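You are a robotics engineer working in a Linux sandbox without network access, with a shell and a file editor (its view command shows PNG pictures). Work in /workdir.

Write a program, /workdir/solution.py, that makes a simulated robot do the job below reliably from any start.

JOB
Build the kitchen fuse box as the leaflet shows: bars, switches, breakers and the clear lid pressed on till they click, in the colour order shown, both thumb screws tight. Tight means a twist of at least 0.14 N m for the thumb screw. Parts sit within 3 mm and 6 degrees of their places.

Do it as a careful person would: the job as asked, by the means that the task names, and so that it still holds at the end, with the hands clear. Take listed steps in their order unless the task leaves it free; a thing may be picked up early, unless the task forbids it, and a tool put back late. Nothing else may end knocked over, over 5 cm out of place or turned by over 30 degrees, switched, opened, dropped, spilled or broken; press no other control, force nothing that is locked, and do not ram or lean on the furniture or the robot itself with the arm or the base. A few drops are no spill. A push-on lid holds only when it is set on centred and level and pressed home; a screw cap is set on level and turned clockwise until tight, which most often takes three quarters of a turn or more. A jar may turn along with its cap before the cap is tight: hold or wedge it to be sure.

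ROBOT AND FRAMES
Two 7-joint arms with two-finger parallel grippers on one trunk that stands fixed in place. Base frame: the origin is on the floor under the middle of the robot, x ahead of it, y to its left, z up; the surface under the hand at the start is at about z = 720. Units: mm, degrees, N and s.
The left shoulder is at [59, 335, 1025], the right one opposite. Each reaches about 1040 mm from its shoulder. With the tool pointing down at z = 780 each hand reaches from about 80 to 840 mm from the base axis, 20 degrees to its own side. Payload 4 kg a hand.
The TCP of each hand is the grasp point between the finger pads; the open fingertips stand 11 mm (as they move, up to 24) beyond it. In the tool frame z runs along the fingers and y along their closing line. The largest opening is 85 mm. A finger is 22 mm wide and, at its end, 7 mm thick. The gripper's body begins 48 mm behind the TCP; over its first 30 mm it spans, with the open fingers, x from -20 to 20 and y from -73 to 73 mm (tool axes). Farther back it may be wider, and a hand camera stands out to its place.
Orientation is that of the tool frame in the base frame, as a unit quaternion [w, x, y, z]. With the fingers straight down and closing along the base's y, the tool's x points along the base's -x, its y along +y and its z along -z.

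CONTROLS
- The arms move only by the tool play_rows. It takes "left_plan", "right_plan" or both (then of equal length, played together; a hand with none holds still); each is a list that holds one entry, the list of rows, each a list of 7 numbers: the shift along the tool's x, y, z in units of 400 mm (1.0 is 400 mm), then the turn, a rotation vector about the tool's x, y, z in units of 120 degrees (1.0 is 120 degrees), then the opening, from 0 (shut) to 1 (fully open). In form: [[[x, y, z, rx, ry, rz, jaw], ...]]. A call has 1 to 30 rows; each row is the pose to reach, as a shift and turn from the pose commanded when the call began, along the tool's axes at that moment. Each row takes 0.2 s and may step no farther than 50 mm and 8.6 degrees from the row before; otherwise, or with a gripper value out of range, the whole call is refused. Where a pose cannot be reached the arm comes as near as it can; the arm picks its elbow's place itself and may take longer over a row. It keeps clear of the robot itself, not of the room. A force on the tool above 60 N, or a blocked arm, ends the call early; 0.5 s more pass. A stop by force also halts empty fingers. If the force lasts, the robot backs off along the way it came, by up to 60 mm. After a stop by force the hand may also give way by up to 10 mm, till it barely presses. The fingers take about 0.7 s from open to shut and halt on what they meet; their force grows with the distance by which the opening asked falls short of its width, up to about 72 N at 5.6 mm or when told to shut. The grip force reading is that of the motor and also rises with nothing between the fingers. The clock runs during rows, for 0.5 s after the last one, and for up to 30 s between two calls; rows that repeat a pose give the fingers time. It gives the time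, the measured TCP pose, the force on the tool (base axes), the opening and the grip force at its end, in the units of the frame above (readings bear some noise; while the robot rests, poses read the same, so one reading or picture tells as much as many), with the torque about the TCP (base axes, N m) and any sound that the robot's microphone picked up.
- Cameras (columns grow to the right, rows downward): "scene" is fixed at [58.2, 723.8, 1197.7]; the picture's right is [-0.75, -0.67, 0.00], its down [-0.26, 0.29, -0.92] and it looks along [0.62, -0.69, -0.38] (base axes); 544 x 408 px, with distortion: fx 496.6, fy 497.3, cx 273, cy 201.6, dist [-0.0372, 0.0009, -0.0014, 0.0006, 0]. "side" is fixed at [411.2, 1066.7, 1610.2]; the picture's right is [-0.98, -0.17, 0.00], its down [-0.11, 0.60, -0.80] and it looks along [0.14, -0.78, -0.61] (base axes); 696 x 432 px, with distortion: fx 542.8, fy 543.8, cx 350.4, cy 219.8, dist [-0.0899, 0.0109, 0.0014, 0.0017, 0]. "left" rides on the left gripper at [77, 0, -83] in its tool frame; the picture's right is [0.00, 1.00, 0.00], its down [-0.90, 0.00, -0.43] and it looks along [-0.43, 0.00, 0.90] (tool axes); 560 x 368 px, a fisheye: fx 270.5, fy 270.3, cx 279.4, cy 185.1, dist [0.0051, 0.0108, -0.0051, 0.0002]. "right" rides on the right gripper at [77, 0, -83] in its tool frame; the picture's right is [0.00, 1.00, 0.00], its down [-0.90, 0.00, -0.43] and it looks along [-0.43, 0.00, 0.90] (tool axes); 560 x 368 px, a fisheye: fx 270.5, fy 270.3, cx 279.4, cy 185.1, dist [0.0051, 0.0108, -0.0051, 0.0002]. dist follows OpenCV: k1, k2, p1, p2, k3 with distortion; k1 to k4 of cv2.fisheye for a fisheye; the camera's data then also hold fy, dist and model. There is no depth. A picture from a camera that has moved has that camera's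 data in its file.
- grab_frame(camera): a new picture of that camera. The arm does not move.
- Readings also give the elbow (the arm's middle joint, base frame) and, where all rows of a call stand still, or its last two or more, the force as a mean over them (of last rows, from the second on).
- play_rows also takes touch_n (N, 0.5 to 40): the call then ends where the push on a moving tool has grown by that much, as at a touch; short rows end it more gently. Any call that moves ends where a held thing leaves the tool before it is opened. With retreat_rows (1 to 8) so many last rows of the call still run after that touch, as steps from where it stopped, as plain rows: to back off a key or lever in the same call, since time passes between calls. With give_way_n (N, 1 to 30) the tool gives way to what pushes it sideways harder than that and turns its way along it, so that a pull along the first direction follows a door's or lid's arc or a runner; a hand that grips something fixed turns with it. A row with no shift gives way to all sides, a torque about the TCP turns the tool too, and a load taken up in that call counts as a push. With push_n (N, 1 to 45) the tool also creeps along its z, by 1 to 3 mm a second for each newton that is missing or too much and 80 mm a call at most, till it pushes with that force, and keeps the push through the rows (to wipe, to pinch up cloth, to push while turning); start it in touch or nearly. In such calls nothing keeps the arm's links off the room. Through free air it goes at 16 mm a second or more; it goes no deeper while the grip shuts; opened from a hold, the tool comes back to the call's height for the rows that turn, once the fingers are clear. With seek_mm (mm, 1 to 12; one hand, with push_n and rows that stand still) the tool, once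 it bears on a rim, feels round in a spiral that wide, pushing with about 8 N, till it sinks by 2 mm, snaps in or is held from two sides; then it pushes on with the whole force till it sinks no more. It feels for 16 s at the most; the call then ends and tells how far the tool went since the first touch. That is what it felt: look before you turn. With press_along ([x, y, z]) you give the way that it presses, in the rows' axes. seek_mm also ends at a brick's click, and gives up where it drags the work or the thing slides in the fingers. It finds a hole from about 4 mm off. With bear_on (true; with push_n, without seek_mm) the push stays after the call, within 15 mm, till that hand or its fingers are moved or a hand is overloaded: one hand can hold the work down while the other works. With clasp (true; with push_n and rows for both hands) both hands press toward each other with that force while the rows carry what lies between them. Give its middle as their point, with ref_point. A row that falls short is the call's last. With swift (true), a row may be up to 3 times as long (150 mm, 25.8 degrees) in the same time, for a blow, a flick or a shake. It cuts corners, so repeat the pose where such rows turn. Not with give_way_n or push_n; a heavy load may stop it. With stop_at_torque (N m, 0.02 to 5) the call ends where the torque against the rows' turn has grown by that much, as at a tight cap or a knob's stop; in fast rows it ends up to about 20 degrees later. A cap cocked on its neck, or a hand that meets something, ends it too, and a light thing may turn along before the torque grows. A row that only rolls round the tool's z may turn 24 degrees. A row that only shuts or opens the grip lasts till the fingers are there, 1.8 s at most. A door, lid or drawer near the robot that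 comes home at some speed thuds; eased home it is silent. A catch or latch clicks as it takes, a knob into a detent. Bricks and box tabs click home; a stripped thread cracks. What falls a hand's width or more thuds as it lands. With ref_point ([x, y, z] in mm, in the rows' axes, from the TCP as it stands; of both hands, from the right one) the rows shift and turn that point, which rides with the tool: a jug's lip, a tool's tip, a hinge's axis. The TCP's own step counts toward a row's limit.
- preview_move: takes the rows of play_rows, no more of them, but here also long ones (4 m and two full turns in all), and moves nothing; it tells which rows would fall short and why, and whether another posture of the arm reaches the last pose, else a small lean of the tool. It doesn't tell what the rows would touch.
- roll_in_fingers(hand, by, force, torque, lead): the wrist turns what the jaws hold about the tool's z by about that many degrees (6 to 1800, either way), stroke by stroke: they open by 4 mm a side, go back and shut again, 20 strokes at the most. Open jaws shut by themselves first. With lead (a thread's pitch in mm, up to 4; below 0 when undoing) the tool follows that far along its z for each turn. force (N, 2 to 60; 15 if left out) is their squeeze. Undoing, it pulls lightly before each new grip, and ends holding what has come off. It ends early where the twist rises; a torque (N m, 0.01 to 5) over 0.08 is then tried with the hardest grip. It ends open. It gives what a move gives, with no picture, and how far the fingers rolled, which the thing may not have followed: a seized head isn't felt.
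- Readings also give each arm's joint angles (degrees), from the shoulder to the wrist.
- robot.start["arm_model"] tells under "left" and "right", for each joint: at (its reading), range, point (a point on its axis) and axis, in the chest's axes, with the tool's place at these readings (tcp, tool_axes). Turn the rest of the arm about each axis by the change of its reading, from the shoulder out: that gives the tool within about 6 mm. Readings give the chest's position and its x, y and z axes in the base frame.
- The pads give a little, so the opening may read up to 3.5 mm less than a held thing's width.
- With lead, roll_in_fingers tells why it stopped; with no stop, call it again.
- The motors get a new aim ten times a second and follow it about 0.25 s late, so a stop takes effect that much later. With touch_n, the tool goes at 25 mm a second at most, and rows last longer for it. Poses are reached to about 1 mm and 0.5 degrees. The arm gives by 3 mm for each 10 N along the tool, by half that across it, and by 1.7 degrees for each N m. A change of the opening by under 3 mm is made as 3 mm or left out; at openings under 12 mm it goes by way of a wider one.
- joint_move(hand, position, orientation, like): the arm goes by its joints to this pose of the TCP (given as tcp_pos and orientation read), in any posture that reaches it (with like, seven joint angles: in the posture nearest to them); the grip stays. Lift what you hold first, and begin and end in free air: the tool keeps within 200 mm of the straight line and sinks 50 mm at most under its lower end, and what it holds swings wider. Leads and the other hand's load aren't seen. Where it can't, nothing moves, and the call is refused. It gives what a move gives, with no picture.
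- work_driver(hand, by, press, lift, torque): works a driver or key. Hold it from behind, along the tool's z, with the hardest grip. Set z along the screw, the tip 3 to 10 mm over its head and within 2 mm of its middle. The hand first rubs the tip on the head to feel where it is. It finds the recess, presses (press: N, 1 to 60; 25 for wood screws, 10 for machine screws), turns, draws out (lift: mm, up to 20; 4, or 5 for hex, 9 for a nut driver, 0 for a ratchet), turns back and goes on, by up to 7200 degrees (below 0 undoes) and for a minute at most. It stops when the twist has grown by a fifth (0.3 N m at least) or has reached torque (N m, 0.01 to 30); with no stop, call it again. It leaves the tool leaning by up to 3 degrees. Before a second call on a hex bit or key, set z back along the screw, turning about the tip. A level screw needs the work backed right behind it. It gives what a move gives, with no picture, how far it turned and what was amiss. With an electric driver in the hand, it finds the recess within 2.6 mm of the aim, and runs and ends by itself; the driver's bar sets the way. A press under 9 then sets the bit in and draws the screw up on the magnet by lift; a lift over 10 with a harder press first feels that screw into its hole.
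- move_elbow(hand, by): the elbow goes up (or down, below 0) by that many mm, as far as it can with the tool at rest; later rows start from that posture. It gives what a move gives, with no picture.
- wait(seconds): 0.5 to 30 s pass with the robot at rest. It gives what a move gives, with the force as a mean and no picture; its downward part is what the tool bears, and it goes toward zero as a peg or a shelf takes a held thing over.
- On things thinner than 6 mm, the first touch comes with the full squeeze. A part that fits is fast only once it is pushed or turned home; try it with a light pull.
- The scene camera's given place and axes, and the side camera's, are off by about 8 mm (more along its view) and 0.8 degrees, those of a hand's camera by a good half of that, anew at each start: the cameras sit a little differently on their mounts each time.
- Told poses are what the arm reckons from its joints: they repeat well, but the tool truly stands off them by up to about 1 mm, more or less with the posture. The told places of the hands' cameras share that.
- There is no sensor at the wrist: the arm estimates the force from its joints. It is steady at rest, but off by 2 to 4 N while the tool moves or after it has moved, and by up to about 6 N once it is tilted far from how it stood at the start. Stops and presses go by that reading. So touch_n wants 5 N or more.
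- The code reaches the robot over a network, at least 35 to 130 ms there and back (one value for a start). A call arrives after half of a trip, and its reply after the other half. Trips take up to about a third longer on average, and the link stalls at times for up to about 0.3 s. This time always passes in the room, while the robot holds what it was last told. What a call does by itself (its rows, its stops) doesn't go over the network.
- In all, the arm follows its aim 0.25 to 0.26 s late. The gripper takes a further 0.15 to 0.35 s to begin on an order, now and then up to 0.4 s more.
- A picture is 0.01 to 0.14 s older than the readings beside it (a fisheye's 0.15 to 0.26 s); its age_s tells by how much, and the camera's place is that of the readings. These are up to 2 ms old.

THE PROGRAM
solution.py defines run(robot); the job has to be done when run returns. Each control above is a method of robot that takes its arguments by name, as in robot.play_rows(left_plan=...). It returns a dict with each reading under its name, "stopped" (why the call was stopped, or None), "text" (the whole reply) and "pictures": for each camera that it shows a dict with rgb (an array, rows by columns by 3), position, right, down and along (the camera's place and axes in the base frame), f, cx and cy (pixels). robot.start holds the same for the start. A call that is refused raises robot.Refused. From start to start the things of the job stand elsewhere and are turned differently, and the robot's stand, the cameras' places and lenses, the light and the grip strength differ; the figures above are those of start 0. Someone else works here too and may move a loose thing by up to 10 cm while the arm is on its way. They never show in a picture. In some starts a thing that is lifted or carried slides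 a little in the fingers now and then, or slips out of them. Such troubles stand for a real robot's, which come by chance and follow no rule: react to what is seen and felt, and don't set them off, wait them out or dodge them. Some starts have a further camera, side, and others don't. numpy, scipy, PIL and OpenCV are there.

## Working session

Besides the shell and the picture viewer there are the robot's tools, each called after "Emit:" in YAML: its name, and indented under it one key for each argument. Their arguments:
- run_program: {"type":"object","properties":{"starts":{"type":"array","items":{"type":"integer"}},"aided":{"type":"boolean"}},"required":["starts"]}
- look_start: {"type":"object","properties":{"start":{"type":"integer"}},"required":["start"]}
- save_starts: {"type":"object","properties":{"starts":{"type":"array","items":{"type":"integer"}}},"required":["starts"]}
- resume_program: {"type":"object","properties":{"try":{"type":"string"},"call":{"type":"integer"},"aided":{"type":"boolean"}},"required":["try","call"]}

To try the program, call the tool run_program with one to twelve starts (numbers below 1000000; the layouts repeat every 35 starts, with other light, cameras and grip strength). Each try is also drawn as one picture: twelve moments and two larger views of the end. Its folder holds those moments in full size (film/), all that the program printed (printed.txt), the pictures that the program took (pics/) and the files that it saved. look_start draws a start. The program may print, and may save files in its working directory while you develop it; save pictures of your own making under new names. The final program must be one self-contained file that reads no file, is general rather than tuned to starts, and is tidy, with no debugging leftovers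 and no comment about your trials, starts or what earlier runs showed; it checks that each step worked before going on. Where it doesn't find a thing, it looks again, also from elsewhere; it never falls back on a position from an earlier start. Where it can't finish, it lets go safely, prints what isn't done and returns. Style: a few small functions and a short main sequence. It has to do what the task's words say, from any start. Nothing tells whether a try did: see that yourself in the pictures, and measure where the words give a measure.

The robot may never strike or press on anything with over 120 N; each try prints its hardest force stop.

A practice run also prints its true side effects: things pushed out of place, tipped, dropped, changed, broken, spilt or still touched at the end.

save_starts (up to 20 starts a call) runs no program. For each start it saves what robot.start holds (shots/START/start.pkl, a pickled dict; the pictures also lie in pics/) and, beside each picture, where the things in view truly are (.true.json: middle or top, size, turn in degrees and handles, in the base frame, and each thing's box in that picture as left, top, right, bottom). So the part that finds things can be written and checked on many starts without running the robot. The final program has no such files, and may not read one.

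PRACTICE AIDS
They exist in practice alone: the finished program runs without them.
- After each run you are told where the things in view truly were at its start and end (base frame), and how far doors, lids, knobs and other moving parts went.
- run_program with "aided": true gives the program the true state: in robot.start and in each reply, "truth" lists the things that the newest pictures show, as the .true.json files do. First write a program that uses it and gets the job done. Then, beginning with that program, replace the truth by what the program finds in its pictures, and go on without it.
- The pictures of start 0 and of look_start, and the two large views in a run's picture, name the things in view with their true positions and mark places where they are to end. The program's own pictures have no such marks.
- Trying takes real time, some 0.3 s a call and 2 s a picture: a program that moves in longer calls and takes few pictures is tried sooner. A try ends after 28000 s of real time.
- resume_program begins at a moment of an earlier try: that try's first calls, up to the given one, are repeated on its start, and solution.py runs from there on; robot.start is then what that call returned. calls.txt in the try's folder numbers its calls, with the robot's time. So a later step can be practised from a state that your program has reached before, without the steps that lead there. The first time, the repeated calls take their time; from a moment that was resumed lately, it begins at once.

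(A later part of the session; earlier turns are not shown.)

```bash
cd /workdir && cat src/f_bench.py
```

```text
# ---------------------------------------------------------------- the bench and what is on it

TABLE, TABLE_EDGE = 720, 460
MAT_TOP = TABLE + MAT_THICKNESS
AREA_LOW, AREA_SIZE = np.array([400, -800]), (700, 1600)
BENCH_LOW, BENCH_HIGH = np.array([450, -750]), np.array([1050, 650])


class Thing:
    """Something on the bench.

    twins counts the turns about its z after which it is the same; ups are the sides that it may have on top, odd_ups unlikely ones.
    glimpses are pictures that did not show it where it was thought to be.
    """

    def __init__(self, name, shape, pose=None, twins=1, ups=(Z,), odd_ups=()):
        self.name, self.shape, self.ups, self.odd_ups = name, shape, ups, odd_ups
        self.twins, self.pose, self.last = np.array([turn(Z, k * 360 / twins) for k in range(twins)]), None, None
        if pose is not None:
            self.place(pose)

    def place(self, pose):
        self.pose, self.last, self.relief, self.glimpses = pose, pose, relief(self.shape, pose), []

    @property
    def middle(self):
        return middle_of(self.shape, self.pose)[:3, 3]

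    def resting(self, up):
        """Its pose with that side on top, lying on the origin."""
        axis = np.cross(up, Z)
        pose = turn(unit(axis) if axis.any() else X, np.degrees(np.arccos(up[2]))) @ shift(-self.shape.centre)
        return shift(0, 0, -carry(pose, self.shape.corners)[:, 2].min()) @ pose


def middle_of(shape, pose):
    return pose @ shift(shape.centre)


def relief(shape, pose):
    """The cells of the height map that a shape covers, and its height over each."""
    corners = carry(pose, shape.corners)[:, :2] - AREA_LOW
    low, high = (np.clip(c, 0, AREA_SIZE).astype(int) for c in (corners.min(0), corners.max(0) + 2))
    tops, slopes = np.zeros(high - low, np.float32), 1 / (pose[2, :3] + 1e-9)
    for block, own in zip(shape.blocks, corners.reshape(-1, 8, 2)):
        first, last = (np.clip(c, low, high).astype(int) for c in (own.min(0), own.max(0) + 2))
        cells = np.stack(np.mgrid[first[0]:last[0], first[1]:last[1]], -1) + AREA_LOW
        local = (cells - pose[:2, 3]) @ pose[:2, :3] - pose[2, 3] * pose[2, :3] - block.mid
        reach = (block.half + 0.3) * np.abs(slopes)
        enter, leave = (-local * slopes - reach).max(-1), (-local * slopes + reach).min(-1)
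        met = enter < leave
        if block.round and abs(pose[2, 2]) > 0.99:
            met &= norm(local[..., :2] + leave[..., None] * pose[2, :2]) < block.half[0]
        patch = tops[tuple(map(slice, first - low, last - low))]
        np.maximum(patch, leave * met, out=patch)
    return tuple(map(slice, low, high)), tops


def height_map(things, margin=0):
    """How high the things stand over each square millimetre, widened by a margin."""
    heights = np.full(AREA_SIZE, TABLE, np.float32)
    for cells, tops in (thing.relief for thing in things):
        np.maximum(heights[cells], tops, out=heights[cells])
    return cv2.dilate(heights, cv2.getStructuringElement(cv2.MORPH_ELLIPSE, (2 * margin + 1,) * 2))


def height_at(heights, points):
    cells = np.clip(points[..., :2] - AREA_LOW + 0.5, 0, np.array(AREA_SIZE) - 1).astype(int)
    return heights[cells[..., 0], cells[..., 1]]


def solids(things):
    return [(thing.shape, thing.pose) for thing in things]


# ---------------------------------------------------------------- finding things by colour and outline

HUES = {'red': (-4, 0.3), 'cloth': (-46, 0.42), 'orange': (-50, 0.4), 'brass': (-72, 0.38), 'yellow': (-84, 0.38),
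        'green': (-141, 0.3), 'blue': (122, 0.18), 'purple': (61, 0.2)}
SHADES = {'white': (-0.65, 9), 'grey': (-0.95, 0.7), 'steel': (-1.2, 9), 'dark': (-9, -0.25)}
CELL, LEVELS = 3, 12 * np.arange(8)
LATTICE = np.array(list(itertools.product((-1, 0, 1), repeat=3)))
SEARCH_STEPS = np.r_[np.zeros((1, 6)), np.eye(6), -np.eye(6)]


def likeness(colour, tones):
    """How like the colour the tones are, from -1 to 1."""
    red, blue, light = np.moveaxis(tones, -1, 0)
    depth = np.hypot(red, blue)
    if colour == 'clear':
        return np.clip(blue * 12 + 1.6, -1, 1)
    if colour == 'metal':
        pale = (depth < 0.3) & (red > -0.05) & (light > -0.25)
        return np.maximum(likeness('brass', tones), pale * 1.7 - 1)
    if colour in HUES:
        hue, least = HUES[colour]
        off = (np.degrees(np.arctan2(blue, red)) - hue + 180) % 360 - 180
        return 2 / (1 + (off / 18) ** 4) / (1 + (least / (depth + 1e-3)) ** 6) - 1
    low, high = SHADES[colour]
    neutral = 1 / (1 + (depth / (0.105 + 0.08 * np.maximum(-0.7 - light, 0))) ** 6)
    return 2 * neutral * np.clip(np.minimum(light - low, high - light) * 4 + 0.5, 0, 1) - 1


def probes(shape, pose, eye):
    """For each colour: points that should show it, with weights above zero, and points beside them that should not."""
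    eye, groups = carry(inv(pose), eye[None])[0], []
    facing = (unit(eye - shape.face) * shape.face_out).sum(1) * ~shape.hides(SAME, eye, shape.face)
    outward = unit(shape.edge_a + shape.edge_b) * shape.step
    edge_seen = ~shape.hides(SAME, eye, shape.edge)
    for colour, piece in shape.pieces.items():
        inside = np.flatnonzero((shape.face_colour == colour) & (facing > 0.25))
        beside = np.flatnonzero((shape.edge_colour == colour) & edge_seen)
        beside = beside[~piece.hides(SAME, eye, 2 * shape.edge[beside] + 0.8 * outward[beside] - eye)]
        if colour != 'mark' and len(inside) and len(beside):
            share = facing[inside].sum() ** 0.3
            inside, beside = inside[::len(inside) // 50 + 1], beside[::len(beside) // 50 + 1]
            weights = np.r_[facing[inside] / facing[inside].sum(), np.full(len(beside), -1 / len(beside))]
            groups.append((colour, np.r_[shape.face[inside], (shape.edge + outward)[beside]], weights * share))
    total = sum(np.abs(weights).sum() for _, _, weights in groups)
    return [(colour, points, weights / total) for colour, points, weights in groups]


def silhouettes(view, others):
    """A mask of the pixels that show the other things or the hand."""
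    mask = np.zeros(view.rgb.shape[:2], np.uint8)
    for shape, pose in [*others, view.hand]:
        for block in shape.blocks:
            outline = view.project(carry(pose, block.mid + block.half * LATTICE))
            cv2.fillConvexPoly(mask, cv2.convexHull(outline.round().astype(np.int32)), 1)
    return cv2.dilate(mask, np.ones((3, 3)))


class Scan:
    """The ground from above: at several heights over it, what the pictures most nearly overhead show beside the others."""

    def __init__(self, views, ground, others, low, high):
        points = np.stack(np.meshgrid(LEVELS, *map(np.arange, low, high, (CELL, CELL)), indexing='ij'), -1)[..., [1, 2, 0]].astype(np.float32)
        self.heights = height_map(ground + others)
        points[..., 2] += height_at(cv2.morphologyEx(height_map(ground, 1), cv2.MORPH_OPEN, np.ones((40, 40))), points)
        self.floor, flat = points[0], points.reshape(-1, 3)
        steep = np.array([unit(view.pose[:3, 3].astype(np.float32) - flat)[:, 2] for view in views])
        for view, own in zip(views, steep):
            near = np.flatnonzero(own > 0.7)
            pixels = view.project(flat[near])
            own[near] += view.inside(pixels) & (sample(silhouettes(view, solids(others)), pixels) == 0)
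        tones = np.full((3, *flat.shape), np.nan, np.float32)
        for rank, chosen in enumerate(np.argsort(-steep, 0)[:3]):
            for index, view in enumerate(views):
                seen = (chosen == index) & (steep[index] > 1)
                tones[rank, seen] = view.tones(flat[seen])
        self.tones, self.layers = tones.reshape(3, *points.shape), {}

    def layer(self, colour, depth):
        """How well so many pictures agree on this colour at each spot and height."""
        if (colour, depth) not in self.layers:
            like = likeness(colour, self.tones[:depth])
            mean = np.nansum(like, 0) / np.isfinite(like).sum(0).clip(1)
            self.layers[colour, depth] = np.nan_to_num((mean + np.fmin.reduce(like)) / 2, nan=-1).astype(np.float32)
        return self.layers[colour, depth]

    def spots(self, shape, rest, depth, count):
        """The places and headings at which the top view of a resting shape fits best."""
        pad, size = int(norm(shape.high - shape.low) / CELL), self.floor.shape[:2]
        groups = [(np.pad(self.layer(colour, depth), ((0,), (pad,), (pad,)), 'edge'), points, weights)
                  for colour, points, weights in probes(shape, rest, 900 * Z)]
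        best, best_yaw = np.full(size, -1.0), np.zeros(size)
        for yaw in range(0, 360, 12):
            score = np.zeros(size, np.float32)
            for layer, points, weights in groups:
                cells = np.round((carry(turn(Z, yaw) @ rest, points) - Z) / (CELL, CELL, 12)).astype(int) + (pad, pad, 0)
                for (i, j, k), weight in zip(cells, weights):
                    cv2.scaleAdd(layer[min(max(k, 0), len(LEVELS) - 1), i:i + size[0], j:j + size[1]], weight, score, score)
            best_yaw[score > best], best = yaw, np.maximum(best, score)
        peaks = sorted(map(tuple, np.argwhere((best == cv2.dilate(best, np.ones((9, 9)))) & (best > 0.12))), key=lambda cell: -best[cell])
        spots = (shift(self.floor[cell]) @ turn(Z, best_yaw[cell]) for cell in peaks)
        return list(itertools.islice((spot for spot in spots if rests_on(self.heights, shape, spot @ rest, 0.45)), count))

    def guesses(self, thing, ups, count, mix):
        """Likely poses of a thing; with mix, each spot is tried with every side on top."""
        rests, found = [thing.resting(up) for up in ups], []
        for rest, depth in itertools.product(rests, (1, 3)):
            for spot, other in itertools.product(self.spots(thing.shape, rest, depth, count), rests if mix else [rest]):
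                if all(np.abs(apart(spot @ other, pose) / (5, 5, 5, 15, 15, 15)).max() > 1 for pose in found):
                    found.append(spot @ other)
        return found


def colour_tests(shape, pose, views, others):
    """The probes that each picture shows of a shape near this pose; those beside it must not fall on the others."""
    tests = []
    for view in views:
        eye = view.pose[:3, 3]
        for colour, points, weights in probes(shape, pose, eye):
            seen = unhidden(view, eye + (carry(pose, points) - eye) * np.where(weights < 0, 1.6, 1)[:, None], weights != 0, others)
            tests.append((view, colour, points[seen], weights[seen]))
    return tests


def colour_scores(tests, poses):
    """For each test, how well the colours in its picture fit the poses."""
    return np.array([likeness(colour, view.tones(carry(poses, points))) @ weights for view, colour, points, weights in tests])


def colour_mark(tests, pose):
    """From 0 to 1: how much more often each of the colours shows on the shape than beside it."""
    sums = collections.defaultdict(lambda: np.zeros((2, 2)))
    for view, colour, points, weights in tests:
        hits = likeness(colour, view.tones(carry(pose, points))) / 2 + 0.5
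        sums[colour] += np.array([hits, 0 * hits + 1]) @ np.c_[weights, -weights].clip(0)
    hits, totals = np.reshape(list(sums.values()), (-1, 2, 2)).transpose(1, 0, 2)
    return strict_mean(hits / (totals + 0.025) @ BOTH, totals[:, 0]) if tests else 0.0


def settle(shape, pose, views, others, sizes, freedom=np.ones(6)):
    """Shifts and turns a guess about its middle until the colours fit no better."""
    scale = freedom * np.repeat([1, 100 / norm(shape.high - shape.low)], 3)
    for size in sizes:
        tests = colour_tests(shape, pose, views, others)
        for _ in range(8 if tests else 0):
            middle = middle_of(shape, pose)
            gains = colour_scores(tests, nudge(middle, SEARCH_STEPS * scale * size) @ shift(-shape.centre)).sum(0)
            steps = np.r_[SEARCH_STEPS[[0, gains.argmax()]], [unit(np.maximum(gains - gains[0], 0) @ SEARCH_STEPS) * k for k in (0.7, 1.4)]]
            poses = nudge(middle, steps * scale * size) @ shift(-shape.centre)
            best = colour_scores(tests, poses).sum(0).argmax()
            pose = poses[best]
            if best == 0:
                break
    return pose


def nearest_views(views, point, count=5):
    """The pictures that show a spot from closest by."""
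    clear = [view for view in views if len(unhidden(view, point[None], [True], []))]
    return sorted(clear, key=lambda view: norm(view.pose[:3, 3] - point) / unit(view.pose[:3, 3] - point)[2])[:count]


def neighbours(shape, pose, others):
    """Those of the others that stand close enough to hide part of a shape."""
    middle, size = middle_of(shape, pose)[None, :3, 3], norm(shape.high - shape.low) / 2
    return [(other, place) for other, place in others
            if norm((np.abs(carry(inv(place), middle)[0] - other.centre) - (other.high - other.low) / 2).clip(0)) < size + 50]


def refine(shape, guess, views, others):
    """The pose near a guess that fits colours and edges best, and a mark from 0 to 1 for that fit."""
    views, others = nearest_views(views, middle_of(shape, guess)[:3, 3]), neighbours(shape, guess, others)
    pose = settle(shape, guess, views, others, (5, 2.5))
    if colour_mark(colour_tests(shape, pose, views, others), pose) < 0.12:
        return pose, 0.0
    pose, support = fit(shape, pose, views, others, pivot=middle_of(shape, pose), reaches=(3, 2, 1.5, 1.2, 0.8))
    return pose, abs(support * colour_mark(colour_tests(shape, pose, views, others), pose)) ** 0.5


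def rests_on(heights, shape, pose, sunk=0.2):
    """Whether a shape at this pose lies on the bench, and neither floats nor sticks in something else."""
    points = carry(pose, shape.face)
    below = height_at(heights, points)
    return (np.mean(points[:, 2] < below - 5) < sunk and np.mean(points[:, 2] < np.minimum(below, MAT_TOP) - 7) < sunk / 4
            and (points[:, 2] - below).min() < 8 and points[:, 0].mean() > TABLE_EDGE + 11)


def reversed_pose(shape, pose):
    """The pose turned half round about the vertical through its middle."""
    return nudge(middle_of(shape, pose), 180 * np.eye(6)[5]) @ shift(-shape.centre)


def oddness(pose):
    """What speaks against a pose: things seldom lean or stand on their heads."""
    lean = np.degrees(np.arccos(np.abs(pose[2, :3]).max().clip(0, 1)))
    return 0.004 * np.clip(lean - 8, 0, 30) + 0.08 * (pose[2, 2] < -0.7)


def laid_flat(shape, pose, play=2.5):
    """The pose, made to lie flat on the mat or the table if it all but does."""
    axis = np.abs(pose[2, :3]).argmax()
    tilt = np.degrees(np.cross(pose[:3, axis] * np.sign(pose[2, axis]), Z))
    flat = nudge(middle_of(shape, pose), np.r_[0, 0, 0, tilt]) @ shift(-shape.centre)
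    flats = [shift(0, 0, floor - carry(flat, shape.corners)[:, 2].min()) @ flat for floor in (MAT_TOP, TABLE)]
    return next((flat for flat in flats if norm(carry(flat, shape.corners) - carry(pose, shape.corners)).max() < play), pose)


def bedded(shape, pose, views, others):
    """The pose fitted anew as one that lies flat, if it is nearly that."""
    flat, middle = laid_flat(shape, pose, 7), middle_of(shape, pose)[:3, 3]
    if flat is pose:
        return pose
    return fit(shape, flat, nearest_views(views, middle), neighbours(shape, flat, others), (3, 3, 0.05, 0.05, 0.05, 3), shift(middle))[0]


def find(things, views, ground, others, low, high, least):
    """Places those of the things that the pictures show on the ground.

    The best fits come first, and shapes of several colours prove more than plain ones; of like things, the one last seen nearest is taken.
    """
    others = list(others)
    for stage, needed in enumerate(np.maximum((0.53, 0.42, 0.33), least)):
        missing, fits, hiding = [thing for thing in things if thing.pose is None], [], solids(ground[1:] + others)
        scan = missing and Scan(views, ground, others, low, high)
        for shape, thing in {thing.shape: thing for thing in missing}.items():
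            alike = [other.last for other in missing if other.shape is shape]
            guesses = scan.guesses(thing, thing.ups + thing.odd_ups * (stage == 2), 1 + stage + len(alike), stage > 0)
            for guess in guesses + [last for last in alike if last is not None]:
                pose, mark = refine(shape, guess, views, hiding)
                fits.append((shape, pose, mark))
                if mark > 0.3 and (len(thing.twins) == 1 or pose[2, 2] < 0.8):
                    fits.append((shape, *refine(shape, reversed_pose(shape, pose), views, hiding)))
        for shape, pose, mark in sorted(fits, key=lambda found: oddness(found[1]) - found[2] - 0.06 * len(found[0].pieces)):
            alike = [thing for thing in missing if thing.shape is shape and thing.pose is None]
            if alike and mark > max(needed, least + oddness(pose)) and rests_on(height_map(ground + others), shape, pose):
                thing = min(alike, key=lambda thing: 150 if thing.last is None else norm((thing.last - pose)[:3, 3]))
                thing.place(bedded(shape, pose, views, hiding))
                thing.mark = mark
                others.append(thing)


def find_leaflet(views, box, others):
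    """The pose of the leaflet, which leans back on its stand behind the box."""
    grid = np.array([(x, y, -MAT_THICKNESS, 0, 0, yaw) for x in range(110, 260, 15) for y in range(-200, 201, 20) for yaw in range(-25, 26, 5)])
    poses = box @ twist(grid) @ turn(Y, 30)
    pose, views = poses[len(poses) // 2], nearest_views(views, carry(box, 200 * X[None])[0])
    for _ in range(2):
        pose = poses[colour_scores(colour_tests(LEAFLET, pose, views, others), poses).sum(0).argmax()]
    return fit(LEAFLET, settle(LEAFLET, pose, views, others, (8, 4, 2), np.array([1, 1, 0, 0, 0, 1])), views, others, slack=(5, 5, 1, 0.3, 1, 3))


def find_heaps(scan):
    """Cuboids round the heaps of cloth."""
    mask = cv2.morphologyEx(np.uint8(scan.layer('cloth', 3)[0] > -0.05), cv2.MORPH_OPEN, np.ones((5, 5)))
    for j, i, wide, long, area in cv2.connectedComponentsWithStats(mask)[2][1:]:
        if area * CELL ** 2 > 8000:
            blocks = [Block('', long * CELL - 2 * inset, wide * CELL - 2 * inset, (0, top)) for inset, top in ((0, 70), (25, 125))]
            yield Thing('cloth', Shape(blocks, 0), shift(*scan.floor[i + long // 2, j + wide // 2, :2], TABLE))
```

```bash
cd /workdir && cat src/h_plan.py src/i_kit.py
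```

```text
# ---------------------------------------------------------------- choosing grasps

PLAY = 7
HOP_COST = 3.5
MARGINS, TIGHT = ((2, 4), (5, 12)), ((1, 4), (4, 12))
WRIST = [disc('', 0, 0, 43, (-150, -95)), disc('', 0, 0, 48, (-250, -150)), Block('', (45, 104), 46, (-125, -68))]
Grip = collections.namedtuple('Grip', 'tools costs width leeway')
Hop = collections.namedtuple('Hop', 'arm start grasp grip target cost')


def skin(blocks, step, sides=1):
    """Points over the faces of blocks, or with two sides only along their edges."""
    points = []
    for block in blocks:
        grid = np.array(list(itertools.product(*(np.linspace(-1, 1, int(2 * half / step) + 2) for half in block.half))))
        grid = grid[(np.abs(grid) == 1).sum(1) >= sides]
        if block.round:
            grid[:, :2] /= norm(grid[:, :2]).clip(1)[:, None]
        points.append(block.mid + grid * block.half)
    return np.vstack(points).astype(np.float32)


@functools.cache
def hand_points(width):
    """Points on the fingers, wherever they are while they shut on this width, and points on the rest of the hand."""
    opening, tip = min(width + PLAY, FULL_OPENING), fingertip(width)
    pads, blocks = [Block('', 22, (s * width / 2, s * (opening / 2 + 7)), (tip - 37.5, tip)) for s in BOTH], hand_shape(opening).blocks
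    rest, kept = np.r_[skin(blocks[4:], 15), skin(WRIST, 25)], []
    rest = rest[np.argsort(-norm(rest * (2, 1, 1) + 150 * Z))]
    while len(rest):
        kept.append(rest[0])
        rest = rest[norm(rest - rest[0]) > np.clip(-rest[0, 2] / 3, 9, 30)]
    return np.r_[skin(pads, 5.6, 2), skin(blocks[2:4], 8, 2)], np.array(kept)


def clear_of(shape, tools, width, axis=0 * X):
    """Indices of the tool poses at which the hand touches the shape at most on its faces across the axis."""
    keep = np.arange(len(tools))
    for points, (margin, _) in zip(hand_points(width), MARGINS):
        points = carry(tools[keep], points)
        for mid, half in zip(shape.mids, shape.halves + np.where(axis, -0.5, margin)):
            clear = ~(np.abs(points - mid.astype(np.float32)) < half).all(-1).any(-1)
            keep, points = keep[clear], points[clear]
    return keep


def grip_across(axis, shape, block, sides=BOTH):
    """The tool poses, in a part's frame, at which the pads take one of its blocks; one side will do for a part with twins."""
    width, a, b, tips = 2 * block.half @ axis, np.roll(axis, 1), np.roll(axis, 2), []
    for side, angle in itertools.product(sides, range(0, 360, 15)):
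        tip = shift(block.mid) @ turn(axis, angle)
        tip[:3, :3] = tip[:3, :3] @ np.array([side * a, side * axis, -b]).T
        steps = (spread(block.half @ way + 6, np.clip(block.half @ way / 3.5, 1.8, 12)) for way in (a, b))
        tips += [shift(u * a + v * b) @ tip for u, v in itertools.product(*steps)]
    face = np.array([block.mid + (u * a + v * b) * block.half for u, v in itertools.product(spread(1, 1 / 6), repeat=2)])
    local = carry(inv(tips), face)
    touched = (np.abs(local[..., 0]) < 10) & (np.abs(local[..., 2] + 18.75) < 18)
    share = (touched.mean(1) * max(1, 4 * (block.half @ a) * (block.half @ b) / 450)).clip(0, 1)
    lever = norm(touched @ face / touched.sum(1, keepdims=True).clip(1) - shape.centre)
    tools, costs = np.float32(tips @ shift(0, 0, -fingertip(width)))[share > 0.16], (4 * (1 - share) ** 2 + lever / 40)[share > 0.16]
    keep = clear_of(shape, tools, width, axis)
    return Grip(tools[keep], costs[keep], width, 2.5)


def pinched(shape, tips, least):
    """For fingertip poses at which the pads would meet a shape nearly face to face: tool poses, costs and widths.

    A pinch is the better the less it slants and the farther from the pads' ends it bears.
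    """
    local = carry(np.float32(inv(tips)), np.float32(shape.edge))
    x, y, z = np.moveaxis(local, -1, 0)
    between, on_pad, contacts = (np.abs(x) < 12) & (z < 1), (np.abs(x) < 9.5) & (z < -1.5), []
    for side in BOTH:
        met = on_pad & (side * y > np.where(between, side * y, -99).max(1, keepdims=True) - 1)
        contacts.append(np.where(met.any(1)[:, None], (met[:, None] @ local)[:, 0] / met.sum(1, keepdims=True).clip(1), -side * 99))
    across, middle = contacts[0] - contacts[1], (contacts[0] + contacts[1]) / 2
    slants, widths = norm(across[:, ::2]) / across[:, 1].clip(1), np.ceil(across[:, 1] / 3 + 0.3).astype(int) * 3
    depths = np.min([np.minimum(-contact[:, 2], 12 - np.abs(contact[:, 0])) for contact in contacts], 0)
    good = (across[:, 1] > least) & (slants < 0.5)
    tools = tips[good] @ twist(np.c_[middle[good] * Y - fingertip(widths[good, None]) * Z, 0 * middle[good]])
    return tools, 4 * slants[good] + 14 / depths[good], widths[good]


class Room:
    """The space that the things on the bench leave to the hands."""

    def __init__(self, arms, things, margins=MARGINS):
        self.arms, self.margins = arms, margins
        self.maps = {margin: height_map(things, margin) for margin in (0, *np.ravel(margins))}

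    def costs(self, tools, width, rise=30):
        """For each arm, what speaks against each pose, come to from so far above: lean, stretch, posture and crowding."""
        flat = tools.reshape(-1, 4, 4).astype(np.float32)
        lines = np.array([arm.kinematics.line(flat) for arm in self.arms])
        spans, lean = np.maximum(norm(lines) + 4, norm(lines + rise * Z)), np.degrees(np.arccos(-flat[:, 2, 2].clip(-1, 1)))
        reached = (lean < 63) & (spans < LONGEST_SPAN) & (spans > 330)
        costs, keep = (lean / 45) ** 2 + ((spans - 695).clip(0) / 35) ** 2, np.flatnonzero(reached.any(0))
        for points, (least, ample) in zip(hand_points(width), self.margins):
            points = carry(flat[keep], points)
            clear = (points[..., 2] - height_at(self.maps[least], points)).min(1) > 0.7 * least
            keep, points = keep[clear], points[clear]
            costs[:, keep] += (1 - (points[..., 2] - height_at(self.maps[ample], points)).min(1) / ample).clip(0, 1)
        total = np.full(costs.shape, np.inf, np.float32)
        for index, arm in enumerate(self.arms):
            own = keep[reached[index, keep]]
            total[index, own] = costs[index, own] + arm.kinematics.postures(flat[own])[1].min(1) / 2
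        return np.where(total < 40, total, np.inf).reshape(len(self.arms), *tools.shape[:-2])

    def holds(self, part, grips, pose, rise=30):
        """The costs of holding a part at a pose, by arm, twin and grasp."""
        return np.concatenate([self.costs(pose @ part.twins[:, None] @ grip.tools, grip.width, rise) for grip in grips], -1)

    def reaches(self, part):
        return np.isfinite(self.holds(part, part.grips, part.pose)).any()

    def pinches(self, part):
        """Grasps that meet a small part askew from the robot's side: good enough to lift it out of a tight spot."""
        chance, least, found = np.random.default_rng(), 0.6 * part.grips[0].width, []
        for _ in range(50):
            tips = twist(chance.uniform((-16, 0, -3, 0, 0, 0), (16, 0, 8, 0, 0, 0), (8000, 6)))
            turns = twist(np.zeros((len(tips), 6)))
            turns[:, :3, :3] = Rotation.from_euler('ZXY', chance.uniform((-55, -14, -40), (55, 14, -5), (len(tips), 3)), degrees=True).as_matrix()
            tips = inv(part.pose) @ shift(part.middle) @ turns @ DOWN @ tips
            found.append(pinched(part.shape, tips, least))
        tools, costs, widths = map(np.concatenate, zip(*found))
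        for width in np.unique(widths):
            own = np.flatnonzero(widths == width)
            totals = self.costs(part.pose @ tools[own], width, 10).min(0) + costs[own]
            best = own[totals.argsort()[:min(np.isfinite(totals).sum(), 20)]]
            yield Grip(tools[best], costs[best], width, max(width - least, PLAY - 1))

    def rests(self, part, ups, on_table=False):
        """Poses in which a part can be put down on free stretches of the mat, or lying on the table in front of it."""
        heights, size, spots = self.maps[0], norm(part.shape.high - part.shape.low) / 2, []
        floor, ground = (TABLE, np.roll(heights, -58, 0) > MAT_TOP - 2) if on_table else (MAT_TOP, heights > MAT_TOP - 2)
        clear, airy, footing = (cv2.distanceTransform(np.uint8(mask), cv2.DIST_L2, 5) for mask in (heights < floor + 2, heights < MAT_TOP + 15, ground))
        space = np.minimum(clear, footing * max(1, size / 75))
        cells = np.argwhere(space[::4, ::4] > 20) * 4
        merit = np.minimum(airy[tuple(cells.T)], 90) + 2 * np.minimum(space[tuple(cells.T)], max(45, size)) - 0.2 * np.abs(cells[:, 0] - 200)
        while len(cells) and len(spots) < 6:
            spots.append(cells[merit.argmax()])
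            far = norm(cells - spots[-1]) > 90
            cells, merit = cells[far], merit[far]
        poses = [shift(*(spot + AREA_LOW), floor) @ turn(Z, yaw) @ part.resting(up)
                 for spot, yaw, up in itertools.product(spots, range(0, 360, 30), ups) if not (on_table and up[2] > 0.9)]
        core = part.shape.centre + (part.shape.edge - part.shape.centre) / max(1, size / 50)
        return [pose for pose in poses if min(height_at(clear, carry(pose, part.shape.edge)).min(), height_at(footing, carry(pose, core)).min()) > 4]


def cheapest_hop(room, part, grips, targets, ends, rise=30):
    """The best grasp of a part, and the target to bring it to; ends are the costs at the targets, by arm, twin and grasp."""
    start = room.holds(part, grips, part.pose, rise) + np.concatenate([grip.costs + 2 * part.misses[grip.width] for grip in grips])
    totals = start.min(1) + np.min(ends, (0, 2), initial=np.inf) if targets else np.array([])
    if not np.isfinite(totals).any():
        return None
    arm, grasp = np.unravel_index(totals.argmin(), totals.shape)
    target, twin = divmod(np.argmin([end[arm, :, grasp] for end in ends]), len(part.twins))
    tool, grip = [(tool, grip) for grip in grips for tool in grip.tools][grasp]
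    return Hop(room.arms[arm], part.pose @ part.twins[start[arm, :, grasp].argmin()], tool, grip, targets[target] @ part.twins[twin], totals.min())


def hop_towards(room, part, targets):
    """The first move of the cheapest way to bring a part to one of the targets, with put-downs and new grasps where needed.

    Low targets are preferred, and a last grasp at which the hand's camera looks down on the target.
    """
    quality = np.concatenate([grip.costs for grip in part.grips])
    sights = unit((np.concatenate([grip.tools for grip in part.grips]) @ CAMERA)[:, :3, 3])
    drawbacks = quality * part.snaps + 12 * (1 - sights[:, 2].clip(0) ** 2) ** 4
    ends = [1.5 * room.holds(part, part.grips, target, 50) + drawbacks + (target - targets[0])[2, 3] / 8 for target in targets]
    hop = cheapest_hop(room, part, part.grips, targets, ends)
    if (hop and hop.cost < HOP_COST + 5) or not room.reaches(part):
        return hop
    rests, stops = [], []
    for on_table in (False, True):
        more = room.rests(part, part.steady_ups, on_table)
        rests, stops = rests + more, stops + [room.holds(part, part.grips, rest) for rest in more]
        later, onward = [], np.min(ends, (0, 2))
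        for _ in range(3 if rests else 0):
            later = np.array(stops) + HOP_COST + (np.min(stops, 2) + quality + onward).min((1, 2))[:, None, None, None]
            onward = np.minimum(onward, later.min((0, 2)))
        if hop := cheapest_hop(room, part, part.grips, targets + rests, [*ends, *later]):
            return hop


def hop_aside(room, part, away_from):
    """A move that puts a part down in the open, well away from a spot, by a square grasp or else askew."""
    rests = room.rests(part, part.steady_ups)
    nearness = [4 * np.clip(1.5 - norm(middle_of(part.shape, rest)[:3, 3] - away_from) / 130, 0, 1) for rest in rests]
    grips = part.grips if room.reaches(part) else list(room.pinches(part))
    return cheapest_hop(room, part, grips, rests, [room.holds(part, grips, rest) + near for rest, near in zip(rests, nearness)], 10)


# ---------------------------------------------------------------- the leaflet's steps

RAIL = (('main switch', 'red', 2), ('earth leakage switch', 'yellow', 2), ('purple breaker', 'purple', 1), ('blue breaker', 'blue', 1),
        ('black breaker', 'dark', 1), ('black breaker', 'dark', 1), ('orange breaker', 'orange', 1), ('green breaker', 'green', 1),
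        ('blank module', 'grey', 1))


class Part(Thing):
    """A thing that goes into the box.

    seat is its place in the box, releases are the heights above that at which the fingers may let go,
    and entry is the height within which it is in its guides. It comes down a sidestep clear of its neighbour.
    misses counts, by their width, the grasps that did not hold it.
    """

    def __init__(self, name, shape, grips, seat, entry, snaps=False, releases=(0,), sidestep=0, steady_ups=None, **symmetry):
        super().__init__(name, shape, **symmetry)
        self.grips, self.seat, self.entry, self.snaps, self.releases, self.sidestep = grips, seat, entry, snaps, releases, sidestep
        self.steady_ups, self.misses = steady_ups or self.ups, collections.Counter()
        self.sure = self.handled = self.tumbled = self.fitted = False

    def lose(self, why):
        """Marks it as to be looked for."""
        self.sure = False
        raise Trouble(f'the {self.name} {why}')

    def fit_in(self, box):
        self.fitted = True
        self.place(box @ self.seat)

    def offset(self, pose):
        """By how many mm and degrees it is off a pose."""
        ways = apart(middle_of(self.shape, self.pose @ self.twins), middle_of(self.shape, pose))
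        return norm(ways[:, :3]).min(), norm(ways[:, 3:]).min()


def grommets():
    rubber = Block('', 10, 31.8, (0, 28.8))
    grips = [grip_across(X, GROMMET, rubber, [1]), grip_across(Y, GROMMET, rubber, [1]), grip_across(Z, GROMMET, rubber)]
    return [Part('grommet', GROMMET, grips, shift(83.5, k * SLOT_PITCH, 10.6), 25.5, releases=(0, 4, 8, 12, 16), twins=2, ups=(Z, X), odd_ups=(Y,))
            for k in (1, 0, -1)]


def bars():
    shape, plastic = bar_shape('blue'), Block('', 14, 56, (0, 20))
    grips = [grip_across(X, shape, plastic, [1]), grip_across(Y, shape, plastic, [1]), grip_across(Z, shape, Block('', 10, 51.6, (0, 27)))]
    return [*(Part(f'{colour} bar', bar_shape(colour), grips, shift(56, y, 3), 4.5, True, twins=2, ups=(Z, X), odd_ups=(-Z,))
              for colour, y in (('blue', 42), ('green', -42))),
            Part('busbar', BUSBAR, [grip_across(X, BUSBAR, Block('', 12, 160, (2, 21.6)))], shift(-53, 1.5 * PITCH, 3), 6.5, odd_ups=(-X, -Z))]


@functools.cache
def module_grips(ways):
    shape, width = module_shape('red', ways), 18 * ways - 0.2
    return [grip_across(X, shape, Block('', 45, width, (49, 67))), grip_across(Y, shape, Block('', 45, width, (10, 67))),
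            *(grip_across(axis, shape, Block('', (s * 23, s * 41), width, (0, 49))) for s in BOTH for axis in (Y, Z))]


def modules():
    """The switches, the breakers and the blank, from right to left."""
    start = -5.5 * PITCH
    for name, colour, ways in RAIL:
        symmetry = dict(twins=2, ups=(Z, Y), odd_ups=(X,)) if colour == 'grey' else dict(ups=(Z, Y, -Y), odd_ups=(X, -X))
        yield Part(name, module_shape(colour, ways), module_grips(ways), shift(0, start + ways * PITCH / 2, 5.9), 3.2, True, sidestep=4, **symmetry)
        start += ways * PITCH


def closures():
    knob = [grip_across(X, SCREW, Block('', 19.8, 6, (17, 30)), [1])]
    return [Part('cover', COVER, [grip_across(X, COVER, Block('', (40.5, 52.5), 109, (18.8, 33)))], shift(0, 0, 40.5), 6),
            *(Part('thumb screw', SCREW, knob, shift(*s * POST, 44.1), 8.5, releases=(4.7,), steady_ups=(X,), twins=24, ups=(Z, X), odd_ups=(-Z,))
              for s in (-1, 1)),
            Part('clear lid', LID, [grip_across(X, LID, Block('', 53, (10, 55), (0, 28)), [1])], shift(0, 0, 60.5), 6, True, twins=2)]


@functools.cache
def assembly(parts):
    """The shape of the base with these parts in their seats."""
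    return Shape(BASE.blocks + [block.shifted(part.seat[:3, 3]) for part in parts for block in part.shape.blocks], 5)


def kit():
    """All parts in the order in which they go in."""
    return [*grommets(), *bars(), *modules(), *closures()]
```

```bash
cd /workdir && cat src/j_world.py
```

```text
# ---------------------------------------------------------------- moving about and keeping track

OVERVIEW = [(560, 460, 1000), (740, 460, 1040), (740, 280, 1040), (560, 280, 1000), (560, 100, 1000), (740, 100, 1040)]
CALIBRATION = [(25, 0, 0), (25, 90, 0), (55, 20, 0), (25, -90, 0), (10, -150, 0)]
ALL_ROUND, FARTHER_OUT = [(0, -120, 18), (0, 0, 12), (0, 120, 18)], [(10, 110, 0), (25, 0, 0), (10, -110, 0)]
NEAR, ON_THE_LEVEL, ON_THE_BENCH = (5, 3, 2, 1.2, 0.8), np.array([1, 1, 0, 0, 0, 1]), (3, 3, 0.7, 0.3, 0.3, 3)


def slab(name, size, height, pose):
    return Thing(name, Shape([Block('', *size, (0, height))], 0), pose)


def passing_over(arm, heights, tools, gap):
    """The tool poses, raised to a level at which the hand and its load clear the heights, and drawn within reach."""
    widths = [round(arm.grip)] if arm.load else [0, FULL_OPENING - PLAY]
    points = np.vstack([points for width in widths for points in hand_points(width)])
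    points = np.r_[points, carry(arm.held, arm.load.shape.edge)] if arm.load else points
    for _ in range(4):
        tools = arm.kinematics.within_reach(tools)
        places = carry(tools, points)
        level = (tools[:, 2, 3] + (height_at(heights, places) + gap - places[..., 2]).max(1)).max()
        tools[:, 2, 3] = np.maximum(tools[:, 2, 3], level)
    return arm.kinematics.within_reach(tools)


def fly(arm, heights, goal, *later):
    """Brings a hand over everything to the goal, or as near above it as there is room; an empty hand opens there."""
    goal = passing_over(arm, heights, goal[None], 12)[0]
    posture = arm.posture(goal, *later)
    count = int(max(norm((goal - arm.pose)[:3, 3]) / 39, np.abs(posture - arm.joints).max() / 7.5)) + 2
    path = np.linspace(arm.pose, goal, count)
    path[1:-1, :3, :3] = arm.kinematics.orientation(np.linspace(arm.joints, posture, count))[1:-1]
    path = passing_over(arm, np.maximum(heights, MAT_TOP + 62), path, 22)
    if (rise := path[0, 2, 3] - arm.pose[2, 3]) > 3:
        arm.move(*arm.column(arm.pose, 0, rise)[1:])
    arrived = arm.move(*path[1:])
    if arm.stopped:
        raise Trouble(f'the {arm.side} arm was stopped on its way')
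    if not arrived or np.abs(posture - arm.joints).max() > 25:
        arm.move(arm.column(arm.pose, 0, 30)[-1])
        arm.swing(arm.column(path[-1], 0, 30)[-1], posture)
    arm.move(*arm.column(goal, arm.pose[2, 3] - goal[2, 3], 0)[1:], jaw=None if arm.load else FULL_OPENING, still=2)


def find_box(views):
    """The pose of the box's base, which stands on the mat."""
    scan = Scan(views, [slab('mat', (2000, 2000), MAT_THICKNESS, shift(700, 0, TABLE))], [], BENCH_LOW, BENCH_HIGH)
    guesses = scan.guesses(Thing('base', BASE), (Z,), 4, False)
    fits = [refine(BASE, pose, views, []) for guess in guesses for pose in (guess, reversed_pose(BASE, guess))]
    return max(fits, key=lambda found: found[1], default=(None, 0))


def upright_at(pose, height):
    """The pose's place and heading, level at this height."""
    return shift(*pose[:2, 3], height) @ turn(Z, np.degrees(np.arctan2(pose[1, 0], pose[0, 0])))


def calibrate(views, box):
    """Corrects the cameras' places and colours by pictures of the box; returns its pose and the share of its edges met."""
    for reaches in ((16, 16, 12, 12, 10, 10), (10, 10, 7, 7, 5, 5), (7, 5, 5, 3, 3, 2), (4, 3, 2, 1.2, 0.8), (2, 1.2, 0.8, 0.8)):
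        box, support = fit(BASE, box, views, slack=(5, 5, 3, 0.1, 0.1, 1), reaches=reaches, remount=1)
    points, samples = carry(box, BASE.face), collections.defaultdict(list)
    for view in views:
        facing = (BASE.face_colour == 'white') & ((unit(view.pose[:3, 3] - points) @ box[:3, :3] * BASE.face_out).sum(1) > 0.5)
        samples[view.mount] += list(sample(view.rgb, view.project(points[unhidden(view, points, facing, [(BASE, box)])])))
    for mount, colours in samples.items():
        mount.white = np.median(colours, 0)
    return upright_at(box, MAT_TOP), support


class Bench:
    """The two arms, and what is known of the things round them; that is stale once a hand has met something unforeseen."""

    def __init__(self, robot):
        self.arms, self.parts = [Arm(robot, side) for side in ('left', 'right')], kit()
        self.mat, self.base, self.stale = Thing('mat', MAT), Thing('base', BASE), False
        self.scenery = [slab('unseen', (900, 2000), 130, shift(900, 0, TABLE))]

    def things(self, *but):
        but = [*but, *(arm.load for arm in self.arms)]
        return [thing for thing in (self.mat, self.base, *self.scenery, *self.parts) if thing.pose is not None and thing not in but]

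    def loose(self):
        return [part for part in self.parts if not part.fitted]

    def fitted(self):
        return [part for part in self.parts if part.fitted]

    def room(self, *but, margins=MARGINS):
        return Room(self.arms, self.things(*but), margins)

    def park(self, *arms):
        for arm in arms:
            if norm((arm.pose - arm.parking)[:3, 3]) > 100:
                fly(arm, height_map(self.things(), 25), arm.parking)

    def travel(self, arm, goal, *later):
        self.park(*(other for other in self.arms if other is not arm))
        fly(arm, height_map(self.things(), 25), goal, *later)

    def overview(self, offset):
        """Pictures of the whole bench from straight above."""
        for (arm, side), place in itertools.product(zip(self.arms, BOTH), OVERVIEW):
            self.travel(arm, shift(np.add(place, offset) * (1, side, 1)) @ DOWN @ turn(Z, 90) @ inv(CAMERA))
            yield arm.look()

    def peer(self, arm, point, distance, angles):
        """Pictures of a spot, with the hand at each of these leans towards the robot, headings and tilts."""
        heading = np.degrees(np.arctan2(*(point - arm.kinematics.shoulder)[1::-1]))
        for lean, yaw, tilt in angles:
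            camera = turn(Z, heading) @ turn(Y, -lean) @ turn(Z, yaw) @ turn(Y, tilt) @ DOWN @ CAMERA
            self.travel(arm, shift(point - camera[:3, 3] - distance * camera[:3, 2]) @ camera @ inv(CAMERA))
            yield arm.look()

    def survey(self):
        """Finds the box, learns the cameras' errors from it, and finds all that lies round it."""
        views = []
        for offset in ((0, 0, 0), (-40, -80, 0), (30, 60, 30)):
            views += self.overview(offset)
            if self.base.pose is None:
                self.meet_box(views)
            if self.base.pose is not None and self.take_stock(views):
                return
        if self.base.pose is None:
            raise Trouble('the box is not to be found')

    def meet_box(self, views):
        box, mark = find_box(views)
        if mark < 0.2:
            return
        close = [view for arm in self.arms[::-1] for view in self.peer(arm, box[:3, 3] + 13 * Z, 270, CALIBRATION)]
        box, support = calibrate(close, upright_at(box, MAT_TOP))
        if support > 0.4:
            self.mat.place(box), self.base.place(box)
            heaps = find_heaps(Scan(views, [self.mat], [], BENCH_LOW, BENCH_HIGH))
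            self.scenery = [Thing('leaflet', LEAFLET, find_leaflet(views, box, solids([self.base]))[0]), Thing('clutter', SURROUNDINGS, box), *heaps]

    def locate(self, parts, views, middle, reach, least):
        """Looks in pictures for parts within reach of a spot: round the box, then in and on it."""
        box, built = self.base.pose, [self.base, *self.fitted()]
        low, high = np.maximum(middle - reach, BENCH_LOW), np.minimum(middle + reach, BENCH_HIGH - (100, 0))
        find(parts, views, [self.mat], [*self.things(self.mat), slab('roof', (170, 250), 40, box)], low, high, least)
        low, high = np.maximum(low, box[:2, 3] - BASE.high[:2]), np.minimum(high, box[:2, 3] + BASE.high[:2])
        if (high - low > 20).all():
            find([part for part in parts if part.handled], views, [self.mat, *built], self.things(self.mat, *built), low, high, max(least, 0.42))

    def take_stock(self, views):
        """Finds the loose parts anew, the plain blank last; tells whether none is missing."""
        loose = self.loose()
        for part in loose:
            part.pose = None
        for parts in ([part for part in loose if part.name != 'blank module'], loose):
            self.locate(parts, views, self.base.pose[:2, 3], 520, 0)
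        for part in loose:
            part.sure = part.pose is not None and part.pose[2, 2] > 0.9
            part.tumbled |= part.handled or not part.sure
        return all(part.pose is not None for part in loose)

    def look_over(self):
        """Takes stock again, each time from slightly different places."""
        self.take_stock(list(self.overview(np.random.default_rng().uniform(-40, 40, 3))))
        self.stale = False

    def search(self, part):
        """Looks for a part from all round where it was last known, then farther out, then over the whole bench."""
        if part.pose is not None:
            last, spot, part.pose = part.pose, part.middle, None
            spot[2] = min(spot[2], height_at(height_map(self.things()), spot) + 15)
            arm = min(self.arms, key=lambda arm: norm(arm.kinematics.shoulder - spot))
            views, part.glimpses = part.glimpses, []
            for distance, angles, reach, least in ((185, ALL_ROUND, 90, 0.5), (320, FARTHER_OUT, 230, 0)):
                views += self.peer(arm, spot, distance, angles)
                self.locate([part], views, spot[:2], reach, least)
                if part.pose is not None:
                    way, angle = part.offset(last)
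                    part.sure, part.tumbled = way < 90 or part.pose[2, 2] > 0.9, part.tumbled or way > 10 or angle > 20
                    return
        part.tumbled = True
        self.look_over()
        if part.pose is None:
            part.lose('is not to be found')

    def sight(self, part, view, guesses, slack=ON_THE_BENCH, least=0.25):
        """Corrects a part's pose by one picture, which has to show it near one of the guesses."""
        others = neighbours(part.shape, part.pose, solids(self.things(part, self.mat)))
        guesses = [*guesses, settle(part.shape, guesses[0], [view], others, (4, 2), ON_THE_LEVEL)]
        fits = [fit(part.shape, guess, [view], others, slack, shift(part.middle), NEAR, STEADY) for guess in guesses]
        marks = [abs(support * colour_mark(colour_tests(part.shape, pose, [view], others), pose)) ** 0.5 for pose, support in fits]
        if max(marks) < least:
            part.glimpses = [view]
            part.lose('is not where it was')
        part.place(fits[np.argmax(marks)][0])
        if min(part.offset(guess)[0] for guess in guesses[:-1]) > 8:
            part.lose('has moved')
        return marks

    def box_in(self, view, *hiding):
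        """The box's pose as one picture shows it; where the mat has slid, what is on it is taken to have gone along."""
        shape, box = assembly(tuple(self.fitted())), self.base.pose
        others = [(other, pose) for other, pose in [*solids(self.things(self.mat, self.base, *self.fitted())), *hiding] if other is not LID]
        fits = [fit(shape, box, [view], neighbours(shape, box, others), slack, None, reaches, STEADY)
                for slack, reaches in (((1.5, 1.5, 1, 0.15, 0.15, 0.2), NEAR), ((8, 8, 1, 0.15, 0.15, 2), (16, 11, 8, *NEAR)))]
        pose, support = fits[fits[1][1] > fits[0][1] + 0.1]
        if support < 0.2:
            raise Trouble('the box is not to be seen')
        slide = upright_at(pose, MAT_TOP) @ inv(box)
        if norm(carry(slide @ box, BASE.corners) - carry(box, BASE.corners)).max() > 3.5:
            for thing in self.things(*self.scenery):
                thing.place(slide @ thing.pose)
        return pose
```

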